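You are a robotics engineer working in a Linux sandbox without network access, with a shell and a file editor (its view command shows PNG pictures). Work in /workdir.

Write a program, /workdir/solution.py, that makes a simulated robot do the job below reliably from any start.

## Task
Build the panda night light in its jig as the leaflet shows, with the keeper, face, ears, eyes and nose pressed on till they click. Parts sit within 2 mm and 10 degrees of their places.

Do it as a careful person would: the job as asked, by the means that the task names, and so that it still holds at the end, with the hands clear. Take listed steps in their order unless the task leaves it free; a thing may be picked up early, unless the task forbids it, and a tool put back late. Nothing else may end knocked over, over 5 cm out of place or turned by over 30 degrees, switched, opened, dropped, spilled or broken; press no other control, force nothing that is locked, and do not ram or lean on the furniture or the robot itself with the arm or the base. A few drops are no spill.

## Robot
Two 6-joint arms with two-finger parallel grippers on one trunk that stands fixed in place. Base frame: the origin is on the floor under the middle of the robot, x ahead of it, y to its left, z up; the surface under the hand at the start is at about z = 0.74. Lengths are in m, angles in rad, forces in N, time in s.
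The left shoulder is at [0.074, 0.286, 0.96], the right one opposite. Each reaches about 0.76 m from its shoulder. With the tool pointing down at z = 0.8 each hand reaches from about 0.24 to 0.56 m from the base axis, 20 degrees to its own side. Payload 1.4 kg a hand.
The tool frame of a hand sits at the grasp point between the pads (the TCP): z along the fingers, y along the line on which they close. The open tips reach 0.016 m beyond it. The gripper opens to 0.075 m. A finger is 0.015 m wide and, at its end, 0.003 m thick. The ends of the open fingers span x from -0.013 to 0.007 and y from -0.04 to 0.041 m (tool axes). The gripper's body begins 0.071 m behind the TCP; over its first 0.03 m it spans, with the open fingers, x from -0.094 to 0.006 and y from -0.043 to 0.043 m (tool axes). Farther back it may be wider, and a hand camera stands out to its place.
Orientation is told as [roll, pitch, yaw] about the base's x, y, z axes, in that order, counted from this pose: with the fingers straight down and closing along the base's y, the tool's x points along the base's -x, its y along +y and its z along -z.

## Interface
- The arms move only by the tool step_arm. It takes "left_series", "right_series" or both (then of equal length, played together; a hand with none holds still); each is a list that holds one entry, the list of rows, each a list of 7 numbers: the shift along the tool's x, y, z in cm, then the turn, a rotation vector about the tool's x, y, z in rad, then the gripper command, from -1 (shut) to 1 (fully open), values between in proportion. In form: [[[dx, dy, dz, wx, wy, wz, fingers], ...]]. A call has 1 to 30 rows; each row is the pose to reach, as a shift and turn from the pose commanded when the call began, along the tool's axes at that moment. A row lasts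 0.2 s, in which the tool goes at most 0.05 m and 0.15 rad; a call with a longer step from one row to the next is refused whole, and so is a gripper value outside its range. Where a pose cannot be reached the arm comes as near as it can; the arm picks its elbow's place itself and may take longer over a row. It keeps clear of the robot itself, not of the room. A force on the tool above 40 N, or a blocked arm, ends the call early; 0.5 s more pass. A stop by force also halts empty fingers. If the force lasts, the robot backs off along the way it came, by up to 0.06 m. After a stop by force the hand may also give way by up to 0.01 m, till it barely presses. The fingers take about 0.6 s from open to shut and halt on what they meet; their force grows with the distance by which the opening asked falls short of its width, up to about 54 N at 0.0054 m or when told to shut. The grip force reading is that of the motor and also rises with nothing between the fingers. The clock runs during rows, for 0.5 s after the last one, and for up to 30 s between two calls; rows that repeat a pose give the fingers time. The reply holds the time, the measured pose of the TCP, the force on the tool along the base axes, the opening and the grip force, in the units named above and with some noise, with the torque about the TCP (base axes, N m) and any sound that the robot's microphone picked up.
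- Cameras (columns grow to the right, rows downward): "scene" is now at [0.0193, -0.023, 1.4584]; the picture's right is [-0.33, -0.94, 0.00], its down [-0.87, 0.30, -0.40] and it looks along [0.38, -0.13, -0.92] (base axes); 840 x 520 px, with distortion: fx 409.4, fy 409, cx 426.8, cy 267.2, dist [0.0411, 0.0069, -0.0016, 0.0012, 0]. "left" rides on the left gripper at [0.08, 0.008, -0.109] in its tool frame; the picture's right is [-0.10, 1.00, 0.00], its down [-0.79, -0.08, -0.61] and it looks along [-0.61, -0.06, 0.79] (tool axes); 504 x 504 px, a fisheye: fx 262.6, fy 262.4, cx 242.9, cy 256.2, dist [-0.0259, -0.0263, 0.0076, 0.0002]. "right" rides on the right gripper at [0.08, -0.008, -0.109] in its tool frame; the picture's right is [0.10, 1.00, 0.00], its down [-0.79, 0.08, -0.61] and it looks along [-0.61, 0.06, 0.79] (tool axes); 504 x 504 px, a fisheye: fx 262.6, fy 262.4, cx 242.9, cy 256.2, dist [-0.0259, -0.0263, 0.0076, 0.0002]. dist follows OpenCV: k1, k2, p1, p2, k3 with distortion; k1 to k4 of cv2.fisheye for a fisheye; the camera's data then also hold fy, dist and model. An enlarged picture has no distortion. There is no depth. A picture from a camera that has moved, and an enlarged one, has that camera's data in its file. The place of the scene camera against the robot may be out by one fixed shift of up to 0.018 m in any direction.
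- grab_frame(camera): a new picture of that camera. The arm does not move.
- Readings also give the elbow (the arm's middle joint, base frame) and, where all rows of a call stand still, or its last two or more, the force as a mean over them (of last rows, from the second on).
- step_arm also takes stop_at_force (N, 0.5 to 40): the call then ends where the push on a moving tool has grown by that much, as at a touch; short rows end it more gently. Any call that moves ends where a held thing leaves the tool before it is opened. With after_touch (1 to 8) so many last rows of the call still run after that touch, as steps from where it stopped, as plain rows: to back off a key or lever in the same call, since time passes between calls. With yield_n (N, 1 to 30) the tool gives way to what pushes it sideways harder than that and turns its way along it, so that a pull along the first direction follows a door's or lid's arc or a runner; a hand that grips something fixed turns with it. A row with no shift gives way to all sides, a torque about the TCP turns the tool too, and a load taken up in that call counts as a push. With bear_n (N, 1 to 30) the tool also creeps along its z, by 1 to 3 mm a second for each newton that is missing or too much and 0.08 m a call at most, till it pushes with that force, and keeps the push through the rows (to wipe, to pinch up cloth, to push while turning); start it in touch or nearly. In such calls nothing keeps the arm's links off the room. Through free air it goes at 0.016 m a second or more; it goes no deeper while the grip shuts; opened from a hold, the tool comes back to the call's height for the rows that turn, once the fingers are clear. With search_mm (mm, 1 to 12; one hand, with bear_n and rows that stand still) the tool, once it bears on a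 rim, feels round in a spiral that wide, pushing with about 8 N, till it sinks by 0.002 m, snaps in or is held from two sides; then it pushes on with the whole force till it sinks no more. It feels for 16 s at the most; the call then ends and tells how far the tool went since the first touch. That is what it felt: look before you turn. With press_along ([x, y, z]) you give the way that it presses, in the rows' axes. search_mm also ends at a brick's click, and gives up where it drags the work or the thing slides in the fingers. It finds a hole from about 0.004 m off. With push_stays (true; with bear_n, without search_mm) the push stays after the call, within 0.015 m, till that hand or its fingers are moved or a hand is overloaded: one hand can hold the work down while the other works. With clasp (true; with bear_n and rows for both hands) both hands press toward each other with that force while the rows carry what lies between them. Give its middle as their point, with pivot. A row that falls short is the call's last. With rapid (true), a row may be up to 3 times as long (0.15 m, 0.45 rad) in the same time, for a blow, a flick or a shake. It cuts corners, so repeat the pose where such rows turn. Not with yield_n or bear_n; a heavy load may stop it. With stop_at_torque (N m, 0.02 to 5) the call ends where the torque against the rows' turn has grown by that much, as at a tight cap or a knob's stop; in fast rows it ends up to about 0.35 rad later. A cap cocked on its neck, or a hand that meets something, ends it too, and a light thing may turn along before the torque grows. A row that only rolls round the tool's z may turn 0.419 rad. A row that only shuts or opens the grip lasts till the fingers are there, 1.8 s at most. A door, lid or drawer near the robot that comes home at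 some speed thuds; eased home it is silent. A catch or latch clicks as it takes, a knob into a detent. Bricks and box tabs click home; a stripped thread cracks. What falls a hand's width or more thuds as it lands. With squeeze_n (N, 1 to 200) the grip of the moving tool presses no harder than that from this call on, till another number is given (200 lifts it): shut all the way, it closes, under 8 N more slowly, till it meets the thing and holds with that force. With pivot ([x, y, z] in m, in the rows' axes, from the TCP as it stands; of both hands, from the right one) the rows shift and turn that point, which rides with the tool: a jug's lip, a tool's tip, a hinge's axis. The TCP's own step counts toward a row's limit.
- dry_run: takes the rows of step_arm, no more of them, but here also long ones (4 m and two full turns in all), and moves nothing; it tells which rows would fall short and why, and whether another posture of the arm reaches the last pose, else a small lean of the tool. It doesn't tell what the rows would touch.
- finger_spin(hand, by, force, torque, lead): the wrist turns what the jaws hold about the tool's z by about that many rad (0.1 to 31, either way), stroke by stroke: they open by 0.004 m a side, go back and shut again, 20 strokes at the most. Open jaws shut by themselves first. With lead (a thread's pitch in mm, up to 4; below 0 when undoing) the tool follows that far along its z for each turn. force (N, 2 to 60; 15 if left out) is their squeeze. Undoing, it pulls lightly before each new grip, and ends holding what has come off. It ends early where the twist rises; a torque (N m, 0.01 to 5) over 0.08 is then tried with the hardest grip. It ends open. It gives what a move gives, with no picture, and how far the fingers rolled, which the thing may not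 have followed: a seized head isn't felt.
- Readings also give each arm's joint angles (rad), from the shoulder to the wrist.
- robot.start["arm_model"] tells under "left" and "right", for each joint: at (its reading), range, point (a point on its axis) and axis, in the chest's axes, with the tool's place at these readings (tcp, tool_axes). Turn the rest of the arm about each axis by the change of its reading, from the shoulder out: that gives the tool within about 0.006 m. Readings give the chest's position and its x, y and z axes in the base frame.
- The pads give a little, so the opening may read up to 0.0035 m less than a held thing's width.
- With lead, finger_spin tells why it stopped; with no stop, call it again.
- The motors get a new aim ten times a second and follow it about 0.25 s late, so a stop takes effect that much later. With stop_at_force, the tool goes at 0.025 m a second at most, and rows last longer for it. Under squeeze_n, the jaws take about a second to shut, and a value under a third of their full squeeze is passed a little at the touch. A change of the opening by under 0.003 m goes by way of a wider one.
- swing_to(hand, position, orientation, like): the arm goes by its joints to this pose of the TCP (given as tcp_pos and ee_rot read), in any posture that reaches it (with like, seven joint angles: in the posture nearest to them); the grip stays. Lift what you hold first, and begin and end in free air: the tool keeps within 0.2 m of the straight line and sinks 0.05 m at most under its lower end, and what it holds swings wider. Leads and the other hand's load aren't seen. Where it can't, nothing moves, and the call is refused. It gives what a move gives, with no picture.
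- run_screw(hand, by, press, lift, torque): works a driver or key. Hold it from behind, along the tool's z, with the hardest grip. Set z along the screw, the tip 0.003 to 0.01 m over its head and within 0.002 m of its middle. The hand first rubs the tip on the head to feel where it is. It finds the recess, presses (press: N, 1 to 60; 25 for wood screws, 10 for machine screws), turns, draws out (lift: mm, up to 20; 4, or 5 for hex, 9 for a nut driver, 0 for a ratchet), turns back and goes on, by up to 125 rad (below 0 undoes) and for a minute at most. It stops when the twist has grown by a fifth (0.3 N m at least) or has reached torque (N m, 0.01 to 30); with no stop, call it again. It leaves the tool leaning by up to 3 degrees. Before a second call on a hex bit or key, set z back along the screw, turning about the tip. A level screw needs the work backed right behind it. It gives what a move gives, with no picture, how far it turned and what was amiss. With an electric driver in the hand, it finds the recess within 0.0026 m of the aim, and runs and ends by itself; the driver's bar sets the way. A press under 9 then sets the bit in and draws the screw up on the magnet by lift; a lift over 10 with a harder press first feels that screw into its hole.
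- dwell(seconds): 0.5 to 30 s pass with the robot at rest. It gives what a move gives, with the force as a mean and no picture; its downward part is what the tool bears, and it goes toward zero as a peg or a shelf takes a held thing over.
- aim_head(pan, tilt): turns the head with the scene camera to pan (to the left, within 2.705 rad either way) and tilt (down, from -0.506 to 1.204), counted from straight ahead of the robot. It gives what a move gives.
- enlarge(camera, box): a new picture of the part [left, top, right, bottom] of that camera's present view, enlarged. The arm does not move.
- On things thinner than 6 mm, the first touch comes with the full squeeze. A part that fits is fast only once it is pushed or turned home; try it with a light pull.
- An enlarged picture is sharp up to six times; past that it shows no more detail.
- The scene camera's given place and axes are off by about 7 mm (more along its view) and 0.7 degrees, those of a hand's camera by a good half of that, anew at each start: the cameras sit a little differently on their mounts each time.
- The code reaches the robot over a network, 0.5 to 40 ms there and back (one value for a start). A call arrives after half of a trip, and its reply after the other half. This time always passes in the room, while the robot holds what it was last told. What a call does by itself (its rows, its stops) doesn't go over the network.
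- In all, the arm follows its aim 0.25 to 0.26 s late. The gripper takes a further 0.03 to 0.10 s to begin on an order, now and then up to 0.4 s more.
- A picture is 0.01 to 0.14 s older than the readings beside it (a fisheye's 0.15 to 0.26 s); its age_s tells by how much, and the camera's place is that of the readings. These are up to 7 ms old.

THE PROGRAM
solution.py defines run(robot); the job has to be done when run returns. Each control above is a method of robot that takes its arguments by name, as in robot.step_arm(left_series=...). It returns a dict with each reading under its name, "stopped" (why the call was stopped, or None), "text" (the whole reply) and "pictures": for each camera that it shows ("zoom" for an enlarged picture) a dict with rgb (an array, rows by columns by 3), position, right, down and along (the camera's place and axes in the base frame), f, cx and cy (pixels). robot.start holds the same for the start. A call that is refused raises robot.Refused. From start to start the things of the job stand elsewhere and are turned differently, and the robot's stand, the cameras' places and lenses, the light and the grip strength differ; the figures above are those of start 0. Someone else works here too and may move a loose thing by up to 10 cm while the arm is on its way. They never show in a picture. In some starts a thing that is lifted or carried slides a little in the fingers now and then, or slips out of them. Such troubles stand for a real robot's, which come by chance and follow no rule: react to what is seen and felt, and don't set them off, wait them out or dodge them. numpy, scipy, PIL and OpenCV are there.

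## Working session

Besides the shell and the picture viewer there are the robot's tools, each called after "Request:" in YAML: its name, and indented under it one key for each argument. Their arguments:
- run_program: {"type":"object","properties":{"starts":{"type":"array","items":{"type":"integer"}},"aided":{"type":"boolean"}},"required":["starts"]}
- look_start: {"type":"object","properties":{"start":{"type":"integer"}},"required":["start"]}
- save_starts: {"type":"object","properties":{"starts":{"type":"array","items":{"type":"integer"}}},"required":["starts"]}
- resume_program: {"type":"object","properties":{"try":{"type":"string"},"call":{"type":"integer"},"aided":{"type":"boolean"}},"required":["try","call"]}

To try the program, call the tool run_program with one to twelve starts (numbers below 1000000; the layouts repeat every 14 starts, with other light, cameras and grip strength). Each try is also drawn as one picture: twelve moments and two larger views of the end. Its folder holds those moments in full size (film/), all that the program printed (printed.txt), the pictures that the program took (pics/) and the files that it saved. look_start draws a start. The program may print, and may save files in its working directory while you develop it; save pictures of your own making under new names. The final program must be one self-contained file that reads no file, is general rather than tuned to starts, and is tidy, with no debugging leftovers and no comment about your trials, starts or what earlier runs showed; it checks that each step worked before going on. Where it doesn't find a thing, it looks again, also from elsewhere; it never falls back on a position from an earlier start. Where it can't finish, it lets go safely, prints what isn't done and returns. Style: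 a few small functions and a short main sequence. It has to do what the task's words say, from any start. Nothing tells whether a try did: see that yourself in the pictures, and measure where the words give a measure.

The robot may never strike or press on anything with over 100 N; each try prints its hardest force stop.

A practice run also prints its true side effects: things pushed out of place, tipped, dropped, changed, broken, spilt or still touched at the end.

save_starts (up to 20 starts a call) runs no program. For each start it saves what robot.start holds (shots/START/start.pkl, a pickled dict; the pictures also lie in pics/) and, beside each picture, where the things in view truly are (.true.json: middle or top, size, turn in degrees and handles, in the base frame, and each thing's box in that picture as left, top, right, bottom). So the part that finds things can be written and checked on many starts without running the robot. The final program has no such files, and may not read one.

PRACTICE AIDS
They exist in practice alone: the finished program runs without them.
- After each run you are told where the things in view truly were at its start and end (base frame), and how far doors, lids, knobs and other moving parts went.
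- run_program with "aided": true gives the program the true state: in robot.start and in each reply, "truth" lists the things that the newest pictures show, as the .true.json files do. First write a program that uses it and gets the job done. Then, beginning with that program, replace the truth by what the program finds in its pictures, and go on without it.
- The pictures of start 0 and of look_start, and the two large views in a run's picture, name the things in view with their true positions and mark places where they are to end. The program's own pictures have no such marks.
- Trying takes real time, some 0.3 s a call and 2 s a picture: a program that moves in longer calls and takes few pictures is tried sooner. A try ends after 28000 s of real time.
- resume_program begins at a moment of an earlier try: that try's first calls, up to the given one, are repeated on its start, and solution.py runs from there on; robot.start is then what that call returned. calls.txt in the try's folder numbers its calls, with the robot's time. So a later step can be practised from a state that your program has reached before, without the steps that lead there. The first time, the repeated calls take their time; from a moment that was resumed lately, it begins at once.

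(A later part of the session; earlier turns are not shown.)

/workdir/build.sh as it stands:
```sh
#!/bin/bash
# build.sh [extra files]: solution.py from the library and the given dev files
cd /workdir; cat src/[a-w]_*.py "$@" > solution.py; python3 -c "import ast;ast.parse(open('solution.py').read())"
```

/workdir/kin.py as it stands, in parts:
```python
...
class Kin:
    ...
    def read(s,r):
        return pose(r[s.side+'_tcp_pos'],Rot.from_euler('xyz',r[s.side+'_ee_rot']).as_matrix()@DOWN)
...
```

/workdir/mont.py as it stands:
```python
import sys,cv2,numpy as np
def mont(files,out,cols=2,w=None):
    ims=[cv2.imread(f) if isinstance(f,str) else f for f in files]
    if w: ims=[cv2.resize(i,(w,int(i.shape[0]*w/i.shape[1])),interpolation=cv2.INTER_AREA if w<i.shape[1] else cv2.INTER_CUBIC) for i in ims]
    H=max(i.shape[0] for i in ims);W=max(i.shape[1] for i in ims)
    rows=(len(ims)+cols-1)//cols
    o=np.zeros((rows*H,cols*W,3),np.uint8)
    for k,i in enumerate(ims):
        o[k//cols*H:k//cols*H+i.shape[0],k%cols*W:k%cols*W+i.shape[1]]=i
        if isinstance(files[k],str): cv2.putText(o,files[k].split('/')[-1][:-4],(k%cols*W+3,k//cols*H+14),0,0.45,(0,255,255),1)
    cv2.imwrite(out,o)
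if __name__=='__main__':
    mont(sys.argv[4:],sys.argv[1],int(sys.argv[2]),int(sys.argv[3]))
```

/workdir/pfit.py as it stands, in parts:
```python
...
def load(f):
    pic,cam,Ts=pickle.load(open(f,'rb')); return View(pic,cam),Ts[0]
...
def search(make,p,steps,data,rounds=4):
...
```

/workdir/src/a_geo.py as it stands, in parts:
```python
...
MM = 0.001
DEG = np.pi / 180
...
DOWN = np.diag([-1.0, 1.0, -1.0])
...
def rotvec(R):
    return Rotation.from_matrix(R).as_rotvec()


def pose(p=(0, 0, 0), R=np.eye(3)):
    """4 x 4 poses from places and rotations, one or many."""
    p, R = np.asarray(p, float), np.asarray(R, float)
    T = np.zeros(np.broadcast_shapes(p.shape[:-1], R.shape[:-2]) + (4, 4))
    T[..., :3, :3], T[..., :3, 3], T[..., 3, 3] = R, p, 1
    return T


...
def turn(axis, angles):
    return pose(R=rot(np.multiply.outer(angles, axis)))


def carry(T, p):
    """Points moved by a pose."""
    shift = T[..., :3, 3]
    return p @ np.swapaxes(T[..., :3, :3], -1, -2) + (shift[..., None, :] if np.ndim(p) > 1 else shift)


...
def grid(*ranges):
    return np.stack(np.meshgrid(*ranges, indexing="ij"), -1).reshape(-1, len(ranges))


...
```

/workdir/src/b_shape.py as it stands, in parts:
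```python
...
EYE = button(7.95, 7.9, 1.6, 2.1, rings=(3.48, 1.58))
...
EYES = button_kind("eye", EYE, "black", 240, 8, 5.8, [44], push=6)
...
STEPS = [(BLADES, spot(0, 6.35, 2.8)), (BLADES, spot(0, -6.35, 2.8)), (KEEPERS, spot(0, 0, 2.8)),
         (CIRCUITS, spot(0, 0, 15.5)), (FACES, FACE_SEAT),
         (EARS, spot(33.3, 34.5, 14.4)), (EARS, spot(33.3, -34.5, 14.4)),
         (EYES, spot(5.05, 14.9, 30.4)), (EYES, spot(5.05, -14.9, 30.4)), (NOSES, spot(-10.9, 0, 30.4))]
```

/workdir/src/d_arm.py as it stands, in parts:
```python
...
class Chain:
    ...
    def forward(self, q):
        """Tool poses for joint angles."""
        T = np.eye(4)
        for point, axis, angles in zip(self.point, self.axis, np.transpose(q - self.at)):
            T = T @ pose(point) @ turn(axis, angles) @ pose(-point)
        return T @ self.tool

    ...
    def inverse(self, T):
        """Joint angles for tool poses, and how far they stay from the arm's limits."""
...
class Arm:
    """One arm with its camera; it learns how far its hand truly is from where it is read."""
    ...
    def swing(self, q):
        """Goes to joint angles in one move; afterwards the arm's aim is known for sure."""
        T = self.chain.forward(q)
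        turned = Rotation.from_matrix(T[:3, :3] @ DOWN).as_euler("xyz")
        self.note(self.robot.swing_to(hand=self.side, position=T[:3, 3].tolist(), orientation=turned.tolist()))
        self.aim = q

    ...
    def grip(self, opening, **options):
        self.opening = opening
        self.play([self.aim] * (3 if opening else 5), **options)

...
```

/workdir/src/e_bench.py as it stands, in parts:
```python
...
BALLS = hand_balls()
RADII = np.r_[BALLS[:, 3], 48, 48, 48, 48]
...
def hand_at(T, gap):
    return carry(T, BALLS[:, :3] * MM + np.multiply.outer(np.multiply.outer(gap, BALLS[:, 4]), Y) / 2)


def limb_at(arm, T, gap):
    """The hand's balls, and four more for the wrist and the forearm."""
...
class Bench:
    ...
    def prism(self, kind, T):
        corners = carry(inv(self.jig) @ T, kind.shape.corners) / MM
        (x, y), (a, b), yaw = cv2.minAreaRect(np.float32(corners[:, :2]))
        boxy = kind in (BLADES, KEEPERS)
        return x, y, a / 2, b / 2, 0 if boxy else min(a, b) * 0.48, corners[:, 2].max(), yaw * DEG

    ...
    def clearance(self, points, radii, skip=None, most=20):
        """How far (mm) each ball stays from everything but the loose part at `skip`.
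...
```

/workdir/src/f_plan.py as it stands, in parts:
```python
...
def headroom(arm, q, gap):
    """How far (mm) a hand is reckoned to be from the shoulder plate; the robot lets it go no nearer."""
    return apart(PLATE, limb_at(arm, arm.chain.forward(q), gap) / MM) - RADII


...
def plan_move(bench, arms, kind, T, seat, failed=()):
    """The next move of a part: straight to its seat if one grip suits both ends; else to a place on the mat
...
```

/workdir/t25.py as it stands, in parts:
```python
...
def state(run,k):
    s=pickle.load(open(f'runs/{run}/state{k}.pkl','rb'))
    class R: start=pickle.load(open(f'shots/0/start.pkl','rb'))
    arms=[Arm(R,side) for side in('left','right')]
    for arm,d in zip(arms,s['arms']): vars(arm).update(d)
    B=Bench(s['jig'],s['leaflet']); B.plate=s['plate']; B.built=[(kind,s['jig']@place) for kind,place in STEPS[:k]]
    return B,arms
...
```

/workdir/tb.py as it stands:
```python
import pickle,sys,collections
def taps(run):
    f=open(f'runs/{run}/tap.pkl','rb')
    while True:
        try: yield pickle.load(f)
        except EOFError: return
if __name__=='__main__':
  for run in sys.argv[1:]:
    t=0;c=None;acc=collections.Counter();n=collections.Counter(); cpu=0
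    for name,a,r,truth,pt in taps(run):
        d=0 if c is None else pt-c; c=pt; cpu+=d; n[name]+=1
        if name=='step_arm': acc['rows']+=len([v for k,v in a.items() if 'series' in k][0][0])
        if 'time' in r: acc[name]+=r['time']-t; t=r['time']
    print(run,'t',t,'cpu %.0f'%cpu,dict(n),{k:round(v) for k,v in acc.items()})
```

```bash
cd /workdir; python3 - <<'E'
from tb import taps
last=None;tm=0;F=None
for n,a,r,t,c in taps('032_start55'):
    tm=r.get('time',tm); F=r.get('left_contact_force',F)
    if (2240<tm<2380 or 1900<tm<1960) and t and n=='enlarge':
        d={}
        for x in t:
            if any(k in x['name'] for k in('eye','panda face')) and not (abs(x['centre'][1]-.01)<.003 and x['centre'][2]>.8): d.setdefault(x['name'][-4:],[]).append((x.get('centre'),x.get('tilt'),x.get('foot_top_z')))
        print(round(tm),d)
for n,a,r,t,c in taps('032_start55'):
    tm=r.get('time',tm)
    if 2263<tm<2290 and n=='step_arm': print(round(tm,1),len(a['left_series'][0]),r['left_tcp_pos'],r['left_contact_force'],r['left_elbow'],r['left_joint angles'])
E
```

```text
1907 {'face': [([0.536, -0.004, 0.795], 0, [0.787, 0.803])], ' eye': [([0.534, -0.021, 0.81], 1, [0.803, 0.817])]}
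1924 {'face': [([0.536, -0.004, 0.795], 0, [0.787, 0.803])], ' eye': [([0.541, -0.019, 0.818], 0, [0.811, 0.825])]}
1935 {'face': [([0.536, -0.005, 0.795], 0, [0.787, 0.803])], ' eye': [([0.541, -0.02, 0.806], 1, [0.799, 0.813])]}
1947 {'face': [([0.536, -0.005, 0.795], 0, [0.787, 0.803])], ' eye': [([0.541, -0.02, 0.806], 1, [0.799, 0.813])]}
1958 {'face': [([0.536, -0.005, 0.795], 0, [0.787, 0.803])], ' eye': [([0.542, -0.021, 0.806], 1, [0.799, 0.813])]}
2252 {'face': [([0.536, -0.005, 0.795], 0, [0.787, 0.803])], ' eye': [([0.537, -0.02, 0.815], 1, [0.808, 0.822])]}
2263 {'face': [([0.536, -0.005, 0.795], 0, [0.787, 0.803])], ' eye': [([0.54, -0.02, 0.808], 2, [0.8, 0.815])]}
2275 {'face': [([0.536, -0.005, 0.795], 0, [0.787, 0.803])], ' eye': [([0.54, -0.02, 0.808], 2, [0.8, 0.815])]}
2288 {'face': [([0.536, -0.005, 0.795], 0, [0.787, 0.803])], ' eye': [([0.54, -0.02, 0.808], 2, [0.8, 0.815])]}
2300 {'face': [([0.536, -0.005, 0.795], 0, [0.787, 0.803])], ' eye': [([0.54, -0.02, 0.808], 2, [0.8, 0.815])]}
2307 {'face': [([0.536, -0.005, 0.795], 0, [0.787, 0.803])], ' eye': [([0.536, -0.019, 0.814], 0, [0.807, 0.821])]}
2318 {'face': [([0.536, -0.005, 0.795], 0, [0.787, 0.803])], ' eye': [([0.54, -0.02, 0.808], 1, [0.8, 0.815])]}
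2331 {'face': [([0.536, -0.005, 0.795], 0, [0.787, 0.803])], ' eye': [([0.54, -0.02, 0.808], 1, [0.8, 0.815])]}
2344 {'face': [([0.536, -0.005, 0.795], 0, [0.787, 0.803])], ' eye': [([0.54, -0.02, 0.808], 1, [0.8, 0.815])]}
2357 {'face': [([0.536, -0.005, 0.795], 0, [0.787, 0.803])], ' eye': [([0.54, -0.02, 0.808], 2, [0.8, 0.815])]}
2377 {'face': [([0.536, -0.005, 0.795], 0, [0.787, 0.803])], ' eye': [([0.536, -0.018, 0.815], 1, [0.808, 0.822])]}
2264.7 3 [0.5359, -0.0274, 0.8313] [1.9, -2.6, -1.8] [0.2291, 0.0984, 1.0688] [0.859, 1.147, 0.0, 1.011, 0.709, 2.361, -1.974]
2271.3 30 [0.5363, -0.026, 0.8239] [-1.7, 1.2, 4.9] [0.2314, 0.1006, 1.0659] [0.855, 1.157, 0.0, 1.014, 0.7, 2.349, -1.972]
2272.0 1 [0.5366, -0.026, 0.8238] [-2.8, 1.4, 5.2] [0.2314, 0.1006, 1.0659] [0.855, 1.159, 0.0, 1.012, 0.698, 2.351, -1.972]
2274.0 7 [0.5352, -0.0271, 0.8217] [-2.1, 3.3, 9.5] [0.2338, 0.1034, 1.0644] [0.859, 1.159, 0.0, 1.021, 0.688, 2.349, -1.976]
2275.1 3 [0.5359, -0.0276, 0.8251] [-0.7, 0.4, 1.7] [0.2338, 0.1034, 1.0644] [0.859, 1.157, 0.0, 1.018, 0.688, 2.36, -1.972]
2277.0 4 [0.5358, -0.027, 0.8331] [2.9, -5.0, -2.2] [0.231, 0.1043, 1.0696] [0.859, 1.138, 0.0, 1.023, 0.7, 2.36, -1.974]
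2283.6 30 [0.5361, -0.0263, 0.8239] [-2.4, 2.0, 4.3] [0.2335, 0.1031, 1.0631] [0.857, 1.159, 0.0, 1.014, 0.696, 2.353, -1.972]
2284.3 1 [0.5363, -0.0263, 0.8238] [-2.3, 1.6, 3.8] [0.2335, 0.1031, 1.0631] [0.857, 1.159, 0.0, 1.014, 0.693, 2.354, -1.972]
2286.3 7 [0.5353, -0.0275, 0.8213] [-1.6, 2.9, 9.6] [0.231, 0.1004, 1.0634] [0.859, 1.161, 0.0, 1.018, 0.689, 2.347, -1.974]
2287.5 3 [0.5358, -0.0281, 0.8248] [-0.3, 1.1, 1.6] [0.2309, 0.1016, 1.0655] [0.86, 1.159, 0.0, 1.014, 0.689, 2.36, -1.972]
2289.5 4 [0.5364, -0.0278, 0.8348] [4.1, -4.4, -1.1] [0.2288, 0.1039, 1.072] [0.859, 1.14, 0.0, 1.016, 0.703, 2.36, -1.972]
```

```bash
cd /workdir; awk '/PLAN eye 11.4/,/DONE eye/' runs/032_start55/log.txt | sed 's/  */ /g; s/\[ /[/g; s/ \]/]/g' | cut -c1-130 | head -30;  awk '/PLAN eye 8.5/,0' runs/032_start55/log.txt | grep held | head -5; cat t25.py | head -20; python3 - <<'E'
import json
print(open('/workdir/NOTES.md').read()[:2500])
E
```

```text
PLAN eye 11.4 right seat lean [1.04 45.] grip [-6.32 -0. 16.32] 0.016 endtilt 0 t 1695.7
 pick 1.03 [-0.24 -1.48 -0.46 0.52 0.57 1.4] 0.021
 left [-0.09 0.83 0.61]
 gap 0.0145 0.016 42.1
 held 1.06 [-0.19 -0.07 -0.23 0.02 1.53 0.02]
 sight [0.86 0.86] seat [1.56 -1.17 2.9 0.2 0.33 -1.87] part [-1.88 2.12 9.83 -0.9 -1.85 1.74]
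 held 1.01 [-0.04 -0.03 -0.11 0.12 -0.51 0.12]
 sight [0.91 0.91] seat [1.13 -0.19 3. -0.28 -0.5 -2.07] part [0.38 0.5 4.8 1.06 0.39 0.3]
 held 1.05 [0.15 0. 0.02 0.07 0.84 0.08]
 sight [0.9 0.9] seat [1.58 -1.22 2.01 -0.4 -0.28 -2.15] part [-1.48 0.58 9.02 -0.31 -0.35 2.18]
 press 6.0 z 818.5 [1.3, 1.7, 8.2]
 PECK 0 depth 4.2 3.7 shift [0.13 -0.12 -1.12]
 held 1.04 [-0.13 -0.05 -0.15 0.19 -1.51 0.18]
 sight [0.91 0.91] seat [1.92 -0.29 2.85 -0.38 -0.58 -1.73] part [0.8 0.34 0.57 0.5 -0.15 -0.26]
 sits 1.05 [0.12 0.91 0.44 1.26 0.76 -0.02]
 thumb left [0.24 -0.24 -0.94] [1.24 -0.2 1.48 0.33 0.39 -1.82]
 left [-0.7 0.07 -5.16]
 text 1828.6 heard: snap
 press 10 z 824.2 [-0.9, 2.0, 14.6]
DONE eye 1 1805.4
  held 1.05 [ 0.99 -0.09  0.62 -0.11  0.57 -0.09]
  held 1.04 [ 0.06 -0.01  0.   -0.04  0.16 -0.03]
  held 1.05 [-0.    0.02 -0.03  0.01  0.2   0.02]
  held 1.06 [ 0.01  0.01 -0.   -0.06 -0.2  -0.05]
  held 1.06 [-0.    0.02 -0.01 -0.05 -0.06 -0.04]
from t8 import *
def state(run,k):
    s=pickle.load(open(f'runs/{run}/state{k}.pkl','rb'))
    class R: start=pickle.load(open(f'shots/0/start.pkl','rb'))
    arms=[Arm(R,side) for side in('left','right')]
    for arm,d in zip(arms,s['arms']): vars(arm).update(d)
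    B=Bench(s['jig'],s['leaflet']); B.plate=s['plate']; B.built=[(kind,s['jig']@place) for kind,place in STEPS[:k]]
    return B,arms
if __name__=='__main__':
  B,arms=state('028_start40',9)
  for f in sorted(glob.glob('runs/028_start40/v0[78]*.pkl'))[3:12]:
    pic,cam,Ts=pickle.load(open(f,'rb'))
    a=min(arms,key=lambda a:abs(a.lens['f']-0)*0+norm(a.tool(a.chain.inverse(camera_pose(pic)@inv(a.told_mount))[0])@a.mount-cam))
    H=cam@inv(a.mount); L=inv(B.jig)@H
    balls=limb_at(a,H[None],.02); cl=np.array([B.clearance(balls[:,[i]],RADII[[i]],None,60)[0] for i in range(len(RADII))])
    hd=(apart(FACE_PRISMS[0],carry(inv(B.jig),balls[0])/MM)-RADII); i=hd.argmin()
    print(f[-16:-4],a.side,L[:3,3]/MM,'z',L[:3,2],'x',L[:3,0],'head',hd.min().round(),i-len(RADII))
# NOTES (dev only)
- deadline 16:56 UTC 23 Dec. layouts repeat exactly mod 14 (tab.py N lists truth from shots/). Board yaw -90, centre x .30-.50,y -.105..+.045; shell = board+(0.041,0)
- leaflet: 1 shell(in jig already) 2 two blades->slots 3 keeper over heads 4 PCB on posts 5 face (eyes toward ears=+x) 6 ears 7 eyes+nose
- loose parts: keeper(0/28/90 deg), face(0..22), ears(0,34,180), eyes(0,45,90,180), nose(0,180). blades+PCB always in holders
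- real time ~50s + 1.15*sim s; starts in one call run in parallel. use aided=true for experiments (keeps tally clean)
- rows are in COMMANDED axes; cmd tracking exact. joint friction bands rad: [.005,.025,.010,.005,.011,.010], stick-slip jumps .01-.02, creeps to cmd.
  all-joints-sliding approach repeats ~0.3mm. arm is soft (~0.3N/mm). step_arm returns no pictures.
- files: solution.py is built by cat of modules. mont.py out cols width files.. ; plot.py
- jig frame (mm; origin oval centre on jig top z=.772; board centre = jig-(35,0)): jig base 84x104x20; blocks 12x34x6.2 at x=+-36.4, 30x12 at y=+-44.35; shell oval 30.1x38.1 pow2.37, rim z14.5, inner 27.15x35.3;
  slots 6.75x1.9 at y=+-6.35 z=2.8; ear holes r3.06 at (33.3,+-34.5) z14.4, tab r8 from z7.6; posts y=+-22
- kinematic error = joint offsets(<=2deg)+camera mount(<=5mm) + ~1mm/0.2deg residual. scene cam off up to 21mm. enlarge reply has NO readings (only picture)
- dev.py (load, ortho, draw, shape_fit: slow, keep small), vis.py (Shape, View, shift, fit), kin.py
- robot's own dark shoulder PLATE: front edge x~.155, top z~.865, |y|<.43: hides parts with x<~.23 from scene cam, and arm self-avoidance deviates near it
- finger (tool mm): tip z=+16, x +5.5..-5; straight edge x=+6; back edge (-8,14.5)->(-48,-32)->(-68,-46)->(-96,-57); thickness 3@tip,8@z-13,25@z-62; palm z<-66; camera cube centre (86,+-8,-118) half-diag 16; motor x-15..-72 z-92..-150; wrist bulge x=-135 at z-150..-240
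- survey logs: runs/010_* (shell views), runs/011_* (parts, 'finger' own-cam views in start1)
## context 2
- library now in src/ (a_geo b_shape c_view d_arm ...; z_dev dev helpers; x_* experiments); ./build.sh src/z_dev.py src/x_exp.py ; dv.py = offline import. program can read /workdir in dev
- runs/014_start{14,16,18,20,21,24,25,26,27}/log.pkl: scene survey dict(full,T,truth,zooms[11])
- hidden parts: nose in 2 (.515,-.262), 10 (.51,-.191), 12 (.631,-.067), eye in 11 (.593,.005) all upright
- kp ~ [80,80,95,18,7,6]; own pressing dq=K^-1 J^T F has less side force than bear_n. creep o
```

```bash
cd /workdir; grep -h "PLAN eye" runs/032_start63/log.txt | cut -c1-120; ls runs/032_start63/*pick.jpg | tail -8 | tr '\n' ' '; f=($(ls runs/032_start63/*pick.jpg | tail -8)); g=($(ls runs/032_start63/*inspect.jpg | tail -3)); python3 mont.py m.png 3 520 ${f[0]} ${f[6]} ${g[0]}
```

```text
PLAN eye 15.5 right seat lean [29.72 30.  ] grip [ 3.45  0.   17.51] 0.016 endtilt 0 t 828.7
PLAN eye 19.5 right seat lean [29.79 30.  ] grip [ 3.45  0.   17.51] 0.016 endtilt 0 t 894.7
PLAN eye 2.1 right seat lean [0.29 0.26] grip [ 2.   0.  17.9] 0.016 endtilt 0 t 960.5
PLAN eye 15.4 right seat lean [29.78 30.  ] grip [ 3.45  0.   17.51] 0.016 endtilt 0 t 1099.2
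PLAN eye 19.5 right seat lean [29.79 30.  ] grip [ 3.45  0.   17.51] 0.016 endtilt 0 t 1169.8
PLAN eye 23.3 right seat lean [29.77 30.  ] grip [ 3.45  0.   17.51] 0.016 endtilt 0 t 1237.1
PLAN eye 25.1 right out lean [22.97 21.31] grip [-0.64  0.99 15.7 ] 0.0175 endtilt 0 t 1304.7
runs/032_start63/v049_pick.jpg runs/032_start63/v052_pick.jpg runs/032_start63/v055_pick.jpg runs/032_start63/v064_pick.jpg runs/032_start63/v067_pick.jpg runs/032_start63/v070_pick.jpg runs/032_start63/v073_pick.jpg runs/032_start63/v075_pick.jpg 
```

View /workdir/m.png

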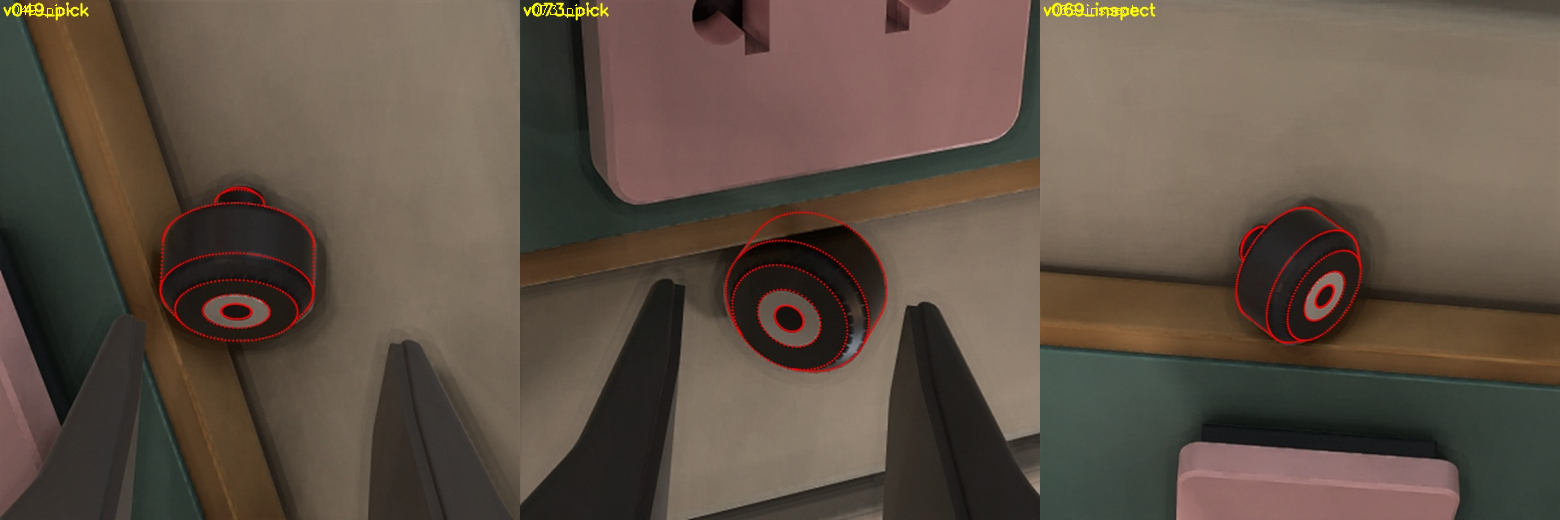

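```bash
cd /workdir; cat > t38.py <<'E'
from t33 import *
from tb import taps
seen={}
for n,a,r,t,c in taps('032_start63'):
    for x in t or []:
        if x['centre'][1]<-.37: seen[x['name']+str(np.round(x['centre'],2))]=x
for x in seen.values():
    if x['centre'][1]>-.62: print(x['name'],np.round((np.array(x['centre'])-[.435,-.105,.772])*1e3),x['size'],x['foot_top_z'],x['yaw'],x['tilt'])
B,arms=state('032_start63',7)
f=sorted(glob.glob('runs/032_start63/v04[5-9]_inspect.pkl'))[-1]; T=pickle.load(open(f,'rb'))[2][0]
B.loose=[B.prism(EYES,T)]
m=plan_move(B,arms,EYES,T,B.jig@STEPS[7][1])
H=inv(B.jig)@m.hand; print(m.way,m.cost,H[:3,3]/MM,H[:3,:3].T, (inv(B.jig)@T)[:3,2])
balls=carry(inv(B.jig),hand_at(m.hand,.023))/MM; cl=B.clearance(hand_at(m.hand,.023),BALLS[:,3],carry(T,EYE.middle))
for i in np.argsort(cl)[:6]: print(BALLS[i],balls[i],cl[i].round(1))
E
python3 t38.py
```

```text
panda eye [ -52. -274.  -26.] [0.016, 0.016, 0.014] [0.733, 0.759] 123.0 45
pink outlet face [ -45. -310.  -14.] [0.031, 0.039, 0.012] [0.752, 0.764] -90.0 0
pink outlet face [-108. -375.  -14.] [0.031, 0.039, 0.012] [0.752, 0.764] -90.0 0
pink outlet face [ -45. -375.  -14.] [0.031, 0.039, 0.012] [0.752, 0.764] -90.0 0
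brass contact strip [  15. -345.  -11.] [0.096, 0.004, 0.019] [0.752, 0.771] -90.0 0
brass contact strip [  55. -345.  -11.] [0.096, 0.004, 0.019] [0.752, 0.771] -90.0 0
seat 15.453313086261307 [ -46.82 -268.27  -11.66] [[-0.87  0.49  0.07]
 [ 0.4   0.78 -0.49]
 [-0.29 -0.4  -0.87]] [0.69 0.11 0.72]
[ 4.21  1.22 14.8   1.23  1.  ] [ -49.74 -262.31  -30.49] 0.3
[-0.62  0.98 14.8   0.98  1.  ] [ -45.63 -264.85  -30.69] 0.3
[-5.68 -0.61 14.8   0.62 -1.  ] [ -50.96 -286.38  -18.94] 0.4
[-5.68  0.61 14.8   0.62  1.  ] [ -41.37 -267.59  -30.84] 0.5
[-0.62 -0.98 14.8   0.98 -1.  ] [ -55.51 -284.2   -18.43] 0.6
[ 4.21 -1.22 14.8   1.23 -1.  ] [ -59.82 -282.04  -17.99] 0.8
```

```bash
cd /workdir; cat src/x_exp.py; tail -5 runs/031*/printed.txt | cut -c1-600; python3 - <<'E'
import pickle
s=pickle.load(open('/workdir/shots/0/start.pkl','rb'))
print(s['arm_model']['right'])
E
```

```text
import sys
def run(robot):
    sys.stdout = open('log.txt', 'w'); out = []; rng = np.random.default_rng(0)
    arm = Arm(robot, 'right'); arm.swing(arm.chain.inverse(pose((0.33, -0.2, 0.9), DOWN))[0])
    back = inv(arm.chain.forward(arm.aim)); t0 = time.time()
    for opening in (0.075, 0.025):
        arm.grip(opening); n = 0
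        while n < 220:
            yaw, pitch, roll = rng.uniform(-180, 180), rng.uniform(-45, 50), rng.uniform(-30, 30)
            R = turn(Z, yaw * DEG) @ turn(Y, pitch * DEG) @ turn(X, roll * DEG) @ pose(R=DOWN)
            y, z = rng.uniform(-0.33, 0), rng.choice([0.758, 0.77, 0.785, 0.8, 0.82, 0.85])
            xs = np.arange(0.42, 0.1, -0.001); Ts = pose(np.c_[xs, 0 * xs + y, 0 * xs + z]) @ R
            q, room = arm.chain.inverse(Ts); h = headroom(arm, q, opening).min(1)
            if not (h < 0).any(): continue
            x0 = xs[np.argmax(h < 0)]
            if x0 > 0.3 or R[2, 2] > -0.6: continue
            Ts = [pose((x, y, z)) @ R for x in x0 + np.linspace(0.036, -0.036, 30)]
            if arm.chain.inverse(np.array(Ts))[1][:22].min() < 0.02: continue
            rows = [[*((back @ T)[:3, 3] * 100).tolist(), *rotvec((back @ T)[:3, :3]).tolist(), opening / 0.0375 - 1] for T in Ts]
            try: t = robot.dry_run(right_series=[rows])['text']
            except robot.Refused as e: t = 'refused ' + str(e)
            out.append((opening, Ts, t)); n += 1
            if time.time() - t0 > (300 if opening > .05 else 600): break
        pickle.dump(out, open('dry.pkl', 'wb'))
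{'at': [0.02391, 0.20403, 0.0, 1.57062, 1.3638, 1.55858, 0.02164], 'range': [[-2.58309, 3.01942], [-1.53589, 2.05949], [0.0, 0.0], [0.03491, 3.05433], [-1.53589, 1.53589], [0.03491, 3.10669], [-2.05949, 2.05949]], 'point': [[0.06, -0.3, -0.0409], [0.08, -0.2995, 0.0], [0.08, -0.2995, 0.0], [0.1335, -0.2982, 0.2585], [0.3855, -0.2922, 0.2677], [0.4252, -0.2912, 0.1938], [0.3858, -0.2917, 0.1584]], 'axis': [[0.0, 0.0, 1.0], [-0.024, 0.9997, 0.0], [0.0, 0.0, 0.0], [-0.024, 0.9997, 0.0], [-0.024, 0.9997, 0.0], [-0.9997, -0.024, -0.0031], [0.0028, 0.0124, -0.9999]], 'slides': [False, False, False, False, False, False, False], 'tcp': [0.3422, -0.2902, 0.0273], 'tool_axes': [[-1.0, -0.0023, -0.0029], [-0.0024, 0.9999, 0.0124], [0.0028, 0.0124, -0.9999]]}
```

```bash
cd /workdir; python3 - <<'E'
import pickle,glob
d=pickle.load(open(glob.glob('runs/031*/dry.pkl')[0],'rb'))
print(len(d)); print(d[3][2][:900]); print(d[300][2][:700])
E
ls -t t3[0-5].py | head -3; grep -l dry.pkl *.py
```

```text
440
right hand would fall short: row 1, 2, 3, 4, 5, 6, 7, 8, 9, 10, 11, 12, 13, 14, 15, 16, 17, 18, 19, 20, 21, 22, 23, 24, 25, 26, 27, 28, 29, 30 (row 1: the arm would meet the other arm; short by 0.121 m and 0.524 rad; no clear posture reaches the last pose from here)
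right hand would fall short: row 20, 21, 22, 23, 24, 25, 26, 27, 28, 29, 30 (row 20: the arm would meet the robot's body; short by 0.004 m and 0.0 rad; no clear posture reaches the last pose from here)
t35.py
t34.py
t33.py
t14.py
t17.py
t32.py
```

```bash
cd /workdir; cat > src/x_exp.py <<'E'
import sys
def run(robot):
    sys.stdout = open('log.txt', 'w'); out = []; rng = np.random.default_rng(1)
    other = Arm(robot, 'left'); other.swing(other.chain.inverse(pose((0.2, 0.4, 1.02), DOWN))[0])
    arm = Arm(robot, 'right'); arm.swing(arm.chain.inverse(pose((0.33, -0.2, 0.9), DOWN))[0])
    back = inv(arm.chain.forward(arm.aim)); t0 = time.time()
    for opening in (0.025,):
        arm.grip(opening); n = 0
        while n < 900:
            yaw, pitch, roll = rng.uniform(-180, 180), rng.uniform(-50, 50), rng.uniform(-30, 30)
            R = turn(Z, yaw * DEG) @ turn(Y, pitch * DEG) @ turn(X, roll * DEG) @ pose(R=DOWN)
            y, z = rng.uniform(-0.42, 0.15), rng.uniform(0.755, 0.97)
            xs = np.linspace(0.29, 0.145, 30); Ts = pose(np.c_[xs, 0 * xs + y, 0 * xs + z]) @ R
            q, room = arm.chain.inverse(Ts); h = headroom(arm, q, opening).min(1)
            ok = (room > 0.025) & (h > -12)
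            k = np.argmin(np.r_[ok, False])
            if k < 16 or R[2, 2] > -0.55: continue
            Ts = Ts[:k]
            rows = [[*((back @ T)[:3, 3] * 100).tolist(), *rotvec((back @ T)[:3, :3]).tolist(), opening / 0.0375 - 1] for T in Ts]
            try: t = robot.dry_run(right_series=[rows])['text']
            except robot.Refused as e: t = 'refused ' + str(e)
            out.append((opening, Ts, t)); n += 1
            if time.time() - t0 > 400: break
        pickle.dump(out, open('dry.pkl', 'wb'))
E
./build.sh src/z_dev.py src/x_exp.py
```

```text
(no output)
```

Request:
run_program:
  starts: [0]
  aided: true

```text
start 0: the program ran to its end; ended at 28 s after 903 calls; force stops 0; side effects: none; picture: runs/033_start0/film.png
truly, at the start (base frame, m): green circuit board middle [0.265, 0.075, 0.766], turned -90.0 degrees; flat mains blade middle [0.345, 0.079, 0.766], turned -90.0 degrees; flat mains blade middle [0.345, 0.041, 0.766], turned -90.0 degrees; orange pin keeper middle [0.249, -0.008, 0.758], turned -142.0 degrees; white panda face middle [0.384, -0.246, 0.76], turned -127.0 degrees; black panda ear middle [0.384, 0.089, 0.761], turned -133.0 degrees; black panda ear middle [0.179, -0.32, 0.748], turned 116.0 degrees; panda eye middle [0.248, -0.108, 0.759], turned -79.0 degrees; panda eye middle [0.23, -0.054, 0.759], turned 138.0 degrees; pink panda nose middle [0.179, -0.052, 0.747], turned -41.0 degrees; night light back shell middle [0.341, -0.055, 0.783], turned -90.0 degrees; pink outlet face middle [0.29, -0.365, 0.758], turned -90.0 degrees; brass contact strip middle [0.35, -0.4, 0.761], turned -90.0 degrees; brass contact strip middle [0.39, -0.4, 0.761], turned -90.0 degrees; night light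 work board middle [0.3, -0.055, 0.759], turned -90.0 degrees; round white bulb middle [0.257, 0.245, 0.791], turned -90.0 degrees
truly, at the end (base frame, m): green circuit board middle [0.265, 0.075, 0.766], turned -90.0 degrees; flat mains blade middle [0.345, 0.079, 0.766], turned -90.0 degrees; flat mains blade middle [0.345, 0.041, 0.766], turned -90.0 degrees; orange pin keeper middle [0.249, -0.008, 0.758], turned -142.0 degrees; white panda face middle [0.384, -0.246, 0.76], turned -127.0 degrees; black panda ear middle [0.384, 0.089, 0.761], turned -133.0 degrees; black panda ear middle [0.179, -0.32, 0.748], turned 116.0 degrees; panda eye middle [0.248, -0.108, 0.759], turned -79.0 degrees; panda eye middle [0.23, -0.054, 0.759], turned 138.0 degrees; pink panda nose middle [0.179, -0.052, 0.747], turned -41.0 degrees; night light back shell middle [0.341, -0.055, 0.783], turned -90.0 degrees; night light work board middle [0.3, -0.055, 0.759], turned -90.0 degrees; pink outlet face middle [0.29, -0.365, 0.758], turned -90.0 degrees; brass contact strip middle [0.35, -0.4, 0.761], turned -90.0 degrees; brass contact strip middle [0.39, -0.4, 0.761], turned -90.0 degrees; black shade ring middle [0.26, 0.345, 0.758], turned -90.0 degrees
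```

```bash
cd /workdir; ./build.sh src/z_dev.py src/x_run.py; cat > t39.py <<'E'
from t25 import *
import collections, matplotlib; matplotlib.use('Agg'); import matplotlib.pyplot as plt
class R: start=pickle.load(open('shots/0/start.pkl','rb'))
arm=Arm(R,'right')
D=pickle.load(open('runs/033_start0/dry.pkl','rb')); why=collections.Counter(); bad=[]; good=[]
for o,Ts,t in D:
    m=re.search(r'row ([\d, ]+) \(row \d+: ([^;)]*)',t); why[m and m[2]]+=1
    rows=[int(x)-1 for x in m[1].split(',')] if m else []
    good+= [T for i,T in enumerate(Ts) if i not in rows]
    if m and 'body' in m[2] and rows[0]>0: bad.append(Ts[rows[0]])
bad=np.array(bad); good=np.array(good)
if __name__=='__main__':
  print(why); h=headroom(arm,arm.chain.inverse(bad)[0],.025).min(1); print(np.sort(h).round()[::8])
  B=bad[h>0]; cam=carry(B,np.array([.083,0,-.118])); back=carry(B,np.array([-.081,0,-.079])); wr=limb_at(arm,B,.025)[:,-3]
  fig,ax=plt.subplots(2,3,figsize=(16,10))
  for j,p in enumerate((cam,back,wr)):
    ax[0,j].scatter(p[:,1],p[:,0],c=p[:,2],cmap='jet',vmin=.8,vmax=1.15); ax[0,j].grid(); ax[1,j].scatter(p[:,1],p[:,2],c=p[:,0],cmap='jet',vmin=.05,vmax=.25); ax[1,j].grid()
  plt.tight_layout(); plt.savefig('m.png',dpi=90)
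E
python3 t39.py
```

```text
Traceback (most recent call last):
  File "/workdir/t39.py", line 2, in <module>
    import collections, matplotlib; matplotlib.use('Agg'); import matplotlib.pyplot as plt
    ^^^^^^^^^^^^^^^^^^^^^^^^^^^^^^
ModuleNotFoundError: No module named 'matplotlib'
```

View /workdir/m.png

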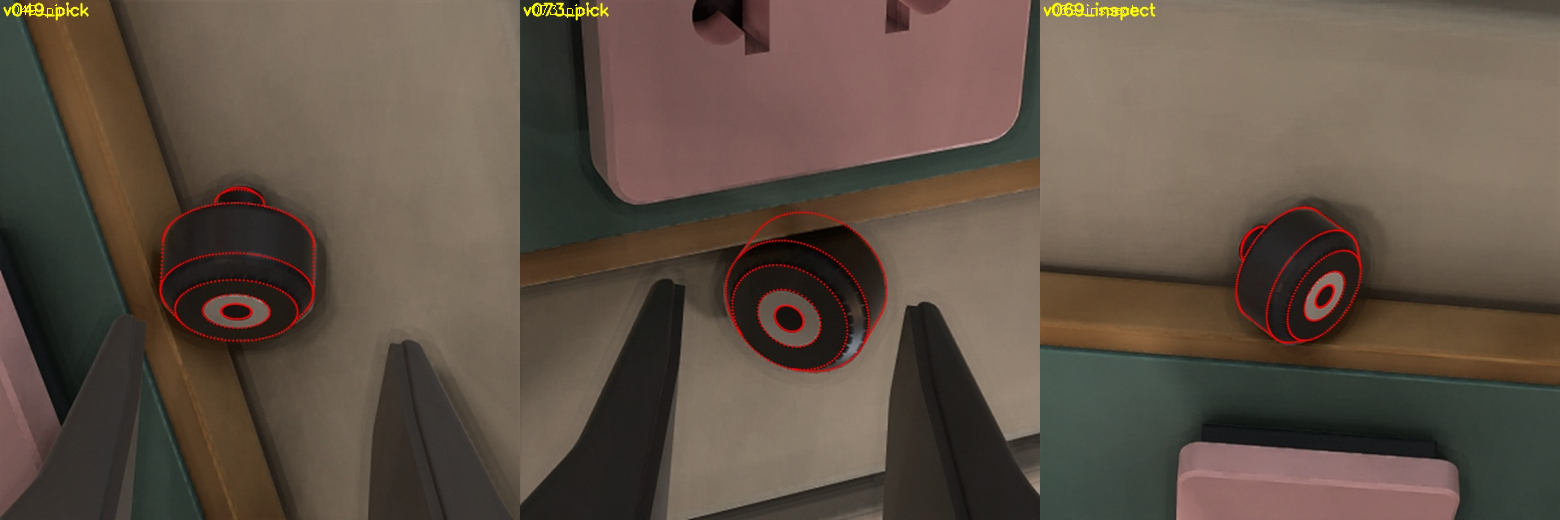

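```bash
cd /workdir; cat > t39.py <<'E'
from t25 import *
import collections
class R: start=pickle.load(open('shots/0/start.pkl','rb'))
arm=Arm(R,'right')
D=pickle.load(open('runs/033_start0/dry.pkl','rb')); why=collections.Counter(); bad=[]; good=[]; short=[]
for o,Ts,t in D:
    m=re.search(r'row ([\d, ]+) \(row \d+: ([^;)]*); short by ([\d.]+)',t); why[m and m[2]]+=1
    rows=[int(x)-1 for x in m[1].split(',')] if m else []
    good+= [T for i,T in enumerate(Ts) if i not in rows]
    if m and 'body' in m[2] and rows[0]>0: bad.append(Ts[rows[0]]); short.append(float(m[3]))
bad=np.array(bad); good=np.array(good); short=np.array(short)
if __name__=='__main__':
  print(why); h=headroom(arm,arm.chain.inverse(bad)[0],.025).min(1); print(np.sort(h).round()[::6])
  B=bad[h>-2]; cam=carry(B,np.array([.083,0,-.118])); back=carry(B,np.array([-.081,0,-.079])); wr=limb_at(arm,B,.025)[:,-4]
  for i in np.argsort(cam[:,1])[::2]: print(*[(p*1e3).round().astype(int) for p in (B[i,:3,3],cam[i],back[i],wr[i])],short[h>-2][i],h[h>-2][i].round())
E
python3 t39.py
```

```text
Counter({None: 539, "the arm would meet the robot's body": 361})
[-12. -11. -11. -11. -11. -11. -11. -11. -11. -10. -10. -10. -10. -10. -10. -10.  -9.  -9.  -9.  -9.  -9.  -8.  -8.  -8.  -8.  -8.  -8.  -8.  -7.  -7.  -7.  -7.  -7.  -7.  -6.  -6.  -6.  -5.  -4.
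  -3.   0.   3.   7.   9.  11.  14.  16.  20.  23.  25.  30.  34.  37.  39.  44.  48.  54.  60.  63.  67.  73.]
[ 155 -372  935] [  57 -446 1011] [ 159 -313 1031] [  99 -349 1096] 0.005 39.0
[ 170 -369  939] [ 164 -436 1067] [ 154 -279 1005] [ 147 -304 1096] 0.006 46.0
[ 155 -352  900] [ 128 -426 1021] [ 173 -270  975] [ 160 -301 1063] 0.005 7.0
[ 165 -288  936] [ 138 -418  993] [ 159 -258 1045] [ 142 -334 1100] 0.007 43.0
[ 205 -397  909] [ 171 -412 1049] [ 161 -294  929] [ 133 -286 1019] 0.004 13.0
[ 155 -338  903] [  91 -404 1013] [ 209 -287  988] [ 179 -319 1071] 0.005 10.0
[ 160 -260  957] [ 112 -391  994] [ 147 -243 1068] [ 115 -321 1111] 0.003 63.0
[ 150 -387  900] [ 120 -382 1041] [ 164 -276  918] [ 148 -254 1009] 0.007 3.0
[ 170 -327  913] [ 183 -373 1049] [ 149 -230  967] [ 153 -241 1061] 0.004 21.0
[ 200 -386  958] [ 223 -365 1099] [ 157 -281  968] [ 164 -250 1057] 0.007 55.0
[ 170 -354  957] [  29 -363  985] [ 170 -318 1065] [  83 -318 1101] 0.004 63.0
[ 175 -279  903] [  87 -354  989] [ 178 -212  994] [ 124 -246 1064] 0.008 7.0
[ 170 -375  917] [ 126 -351 1052] [ 166 -262  915] [ 138 -227  998] 0.004 -0.0
[ 185 -260  948] [  75 -346  985] [ 172 -227 1055] [ 102 -274 1097] 0.007 55.0
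[ 245 -377  863] [ 132 -341  945] [ 272 -434  957] [ 208 -421 1025] 0.005 37.0
[ 170 -285  918] [  90 -336 1026] [ 238 -258 1005] [ 200 -285 1087] 0.003 25.0
[ 185 -414  849] [ 135 -334  958] [ 252 -452  932] [ 233 -409 1014] 0.005 0.0
[ 180 -336  964] [ 126 -327 1098] [  93 -407  953] [  44 -414 1034] 0.003 40.0
[ 190 -298  922] [ 104 -316 1037] [ 268 -291 1004] [ 229 -300 1090] 0.003 35.0
[ 160 -279  921] [ 122 -313 1056] [ 258 -324  956] [ 252 -353 1045] 0.003 25.0
[ 215 -347  803] [ 115 -309  899] [ 274 -366  898] [ 222 -345  974] 0.006 -2.0
[ 195 -407  931] [ 127 -301 1002] [ 238 -424 1034] [ 204 -362 1096] 0.005 44.0
[ 200 -281  873] [ 139 -300 1002] [ 240 -384  897] [ 209 -414  981] 0.007 10.0
[ 165 -252  897] [ 119 -300 1025] [ 238 -197  964] [ 222 -217 1055] 0.004 5.0
[ 190 -216  870] [ 123 -299  967] [ 219 -161  964] [ 183 -202 1041] 0.007 2.0
[ 185 -245  875] [ 138 -296 1001] [ 284 -250  930] [ 272 -283 1018] 0.006 6.0
[ 220 -400  892] [ 141 -296  952] [ 192 -452  989] [ 138 -396 1043] 0.006 30.0
[ 200 -253  874] [ 126 -293  992] [ 251 -187  951] [ 214 -200 1037] 0.006 15.0
[ 225 -374  849] [ 135 -290  925] [ 228 -429  948] [ 172 -387 1012] 0.007 7.0
[ 220 -294  910] [ 126 -287 1019] [ 274 -219  975] [ 225 -201 1054] 0.004 45.0
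[ 150 -310  932] [  98 -285 1065] [ 226 -368  992] [ 208 -363 1085] 0.006 39.0
[ 165 -345  909] [ 204 -285 1034] [ 103 -408  979] [ 116 -382 1069] 0.005 16.0
[ 210 -297  905] [ 208 -280 1048] [ 130 -373  931] [ 115 -376 1024] 0.006 18.0
[ 155 -144  960] [ 117 -279  995] [ 181 -142 1070] [ 162 -225 1111] 0.003 66.0
[ 200 -250  903] [ 117 -274 1019] [ 245 -174  973] [ 202 -175 1057] 0.008 23.0
[ 205 -383  866] [ 127 -273  917] [ 251 -376  969] [ 211 -306 1019] 0.008 16.0
[ 230 -196  926] [ 126 -272  991] [ 260 -179 1034] [ 201 -223 1093] 0.005 65.0
[ 155 -329  925] [ 154 -271 1058] [ 127 -421  985] [ 121 -402 1077] 0.005 32.0
[ 215 -253  875] [ 131 -268  991] [ 291 -296  947] [ 253 -312 1031] 0.007 36.0
[ 195 -161  861] [ 111 -267  910] [ 200 -139  972] [ 149 -201 1022] 0.008 -2.0
[ 235 -234  923] [ 118 -267 1002] [ 259 -175 1017] [ 191 -185 1082] 0.006 67.0
[ 225 -291  826] [ 130 -261  930] [ 284 -328  915] [ 235 -317  995] 0.007 25.0
[ 275 -235  944] [ 134 -260  964] [ 275 -249 1056] [ 188 -267 1089] 0.006 63.0
[ 145 -335  941] [ 146 -254 1061] [ 134 -417 1018] [ 133 -382 1106] 0.005 48.0
[ 160 -291  926] [ 188 -252 1062] [  99 -196  931] [ 105 -155 1015] 0.006 14.0
[ 165 -254  896] [ 107 -251 1029] [ 203 -353  935] [ 174 -369 1023] 0.004 0.0
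[ 230 -247  854] [ 126 -248  955] [ 287 -200  939] [ 233 -192 1017] 0.004 36.0
[ 185 -348  912] [ 110 -239  969] [ 182 -383 1020] [ 134 -322 1074] 0.007 20.0
[ 190 -254  899] [ 197 -239 1043] [ 150 -355  930] [ 147 -364 1024] 0.004 12.0
[ 150 -241  956] [  73 -236 1078] [ 178 -342  999] [ 135 -356 1082] 0.007 59.0
[ 200 -223  894] [ 234 -235 1033] [ 144 -319  918] [ 156 -343 1008] 0.007 1.0
[ 205 -174  866] [ 114 -233  960] [ 268 -165  959] [ 223 -200 1034] 0.007 22.0
[ 155 -305  967] [  70 -230 1056] [ 146 -380 1052] [  92 -347 1122] 0.003 70.0
[ 190 -297  891] [ 121 -229  997] [ 186 -381  967] [ 142 -354 1046] 0.004 9.0
[ 205 -226  948] [  67 -227  991] [ 219 -263 1054] [ 136 -270 1099] 0.004 67.0
[ 235 -241  936] [  96 -222  970] [ 243 -248 1048] [ 158 -237 1089] 0.007 69.0
[ 160 -338  957] [ 100 -220 1014] [ 146 -375 1064] [ 106 -308 1118] 0.004 62.0
[ 180 -300  902] [  86 -204  955] [ 199 -315 1012] [ 145 -259 1065] 0.004 11.0
[ 180 -232  923] [  62 -199 1000] [ 200 -296 1015] [ 130 -287 1079] 0.005 28.0
[ 155 -250  922] [ 119 -187 1046] [ 170 -338  991] [ 150 -315 1081] 0.007 28.0
[ 185 -281  904] [ 172 -175 1001] [ 152 -343  993] [ 139 -288 1069] 0.004 11.0
[ 185 -264  913] [ 143 -165 1008] [ 156 -332  998] [ 125 -283 1072] 0.006 19.0
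[ 175 -207  916] [ 178 -138 1043] [ 160 -296  985] [ 159 -269 1076] 0.005 24.0
```

```bash
cd /workdir; cat > t40.py <<'E'
from t39 import *
from scipy.optimize import minimize
def seg(p,a,b):
    t=np.clip(((p-a)*(b-a)).sum(-1)/((b-a)**2).sum(-1),0,1); return norm(p-a-t[...,None]*(b-a),axis=-1)/MM
def parts(Ts):
    q=arm.chain.inverse(Ts)[0]; c=arm.chain; P=limb_at(arm,Ts,.025)
    T0=pose(c.point[0])@turn(c.axis[0],q[:,0]-c.at[0])@pose(-c.point[0]); T1=T0@pose(c.point[1])@turn(c.axis[1],q[:,1]-c.at[1])@pose(-c.point[1])
    return P,carry(T0,c.point[1])[:,None],carry(T1,c.point[2])[:,None],headroom(arm,q,.025).min(1),q
b=parts(bad); g=parts(good[::2]); p0=arm.chain.point[0]
def model(d,x):
    P,s,e,h,q=d
    up=(seg(P,s,e)-RADII-x[0]); base=(seg(P,p0*[1,1,0]+Z*.87,p0*[1,1,0]+Z*x[2]*MM)-RADII-x[1]); sh=norm(P-s,axis=-1)/MM-RADII-x[3]
    return up.min(1),base.min(1),sh.min(1),h+6
for x in ([0,0,950,0],):
    u,ba,sh,h=model(b,x); k=h>4
    print(np.c_[u,ba,sh,h,short*1e3,b[4][:,1]/DEG][k][np.argsort(np.minimum(u,ba)[k])][::4].round().astype(int).T)
    u,ba,sh,h=model(g,x); print(np.percentile(u,[0,.2,1,3]),np.percentile(ba,[0,.2,1,3]),np.percentile(sh,[0,.2,1,3]))
E
python3 t40.py
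```

```text
[[ 23  24  29  30  32  33  34  35  35  36  36  37  37  41  38  38  39  40  40  41  41  41  42  42  43  44  44  45  45  46  47  49]
 [ 79  88  77  51  64  45  53  41  57  60  57  55  42  37  59  52  53  59  61  62  62  59  61  62  65  66  66  56  67  63  68  63]
 [ 64  79  60  30  52  33  34  35  35  38  36  37  48  41  38  38  39  40  40  41  41  41  42  42  43  44  44  45  46  46  47  49]
 [ 27  31  45  72  66   9  54  13  13  73  17  56   8  15  30  42  26  42  69  20  59   6  54  28  16  15  47  26  54  75  60  22]
 [  4   3   6   3   7   7   6   4   5   6   4   7   4   6   5   5   4   4   6   6   8   4   7   7   5   3   7   7   5   7   3   3]
 [-18  -3 -21 -44 -40 -29 -51 -57 -41 -26 -52 -50   9 -45 -41 -43 -45  -8 -48  -5 -67 -22 -13 -17 -35 -38 -34 -60 -38 -48 -50 -18]]
[-16.12  17.37  32.64  42.28] [35.47 48.25 61.6  71.59] [28.57 40.27 47.03 55.75]
```

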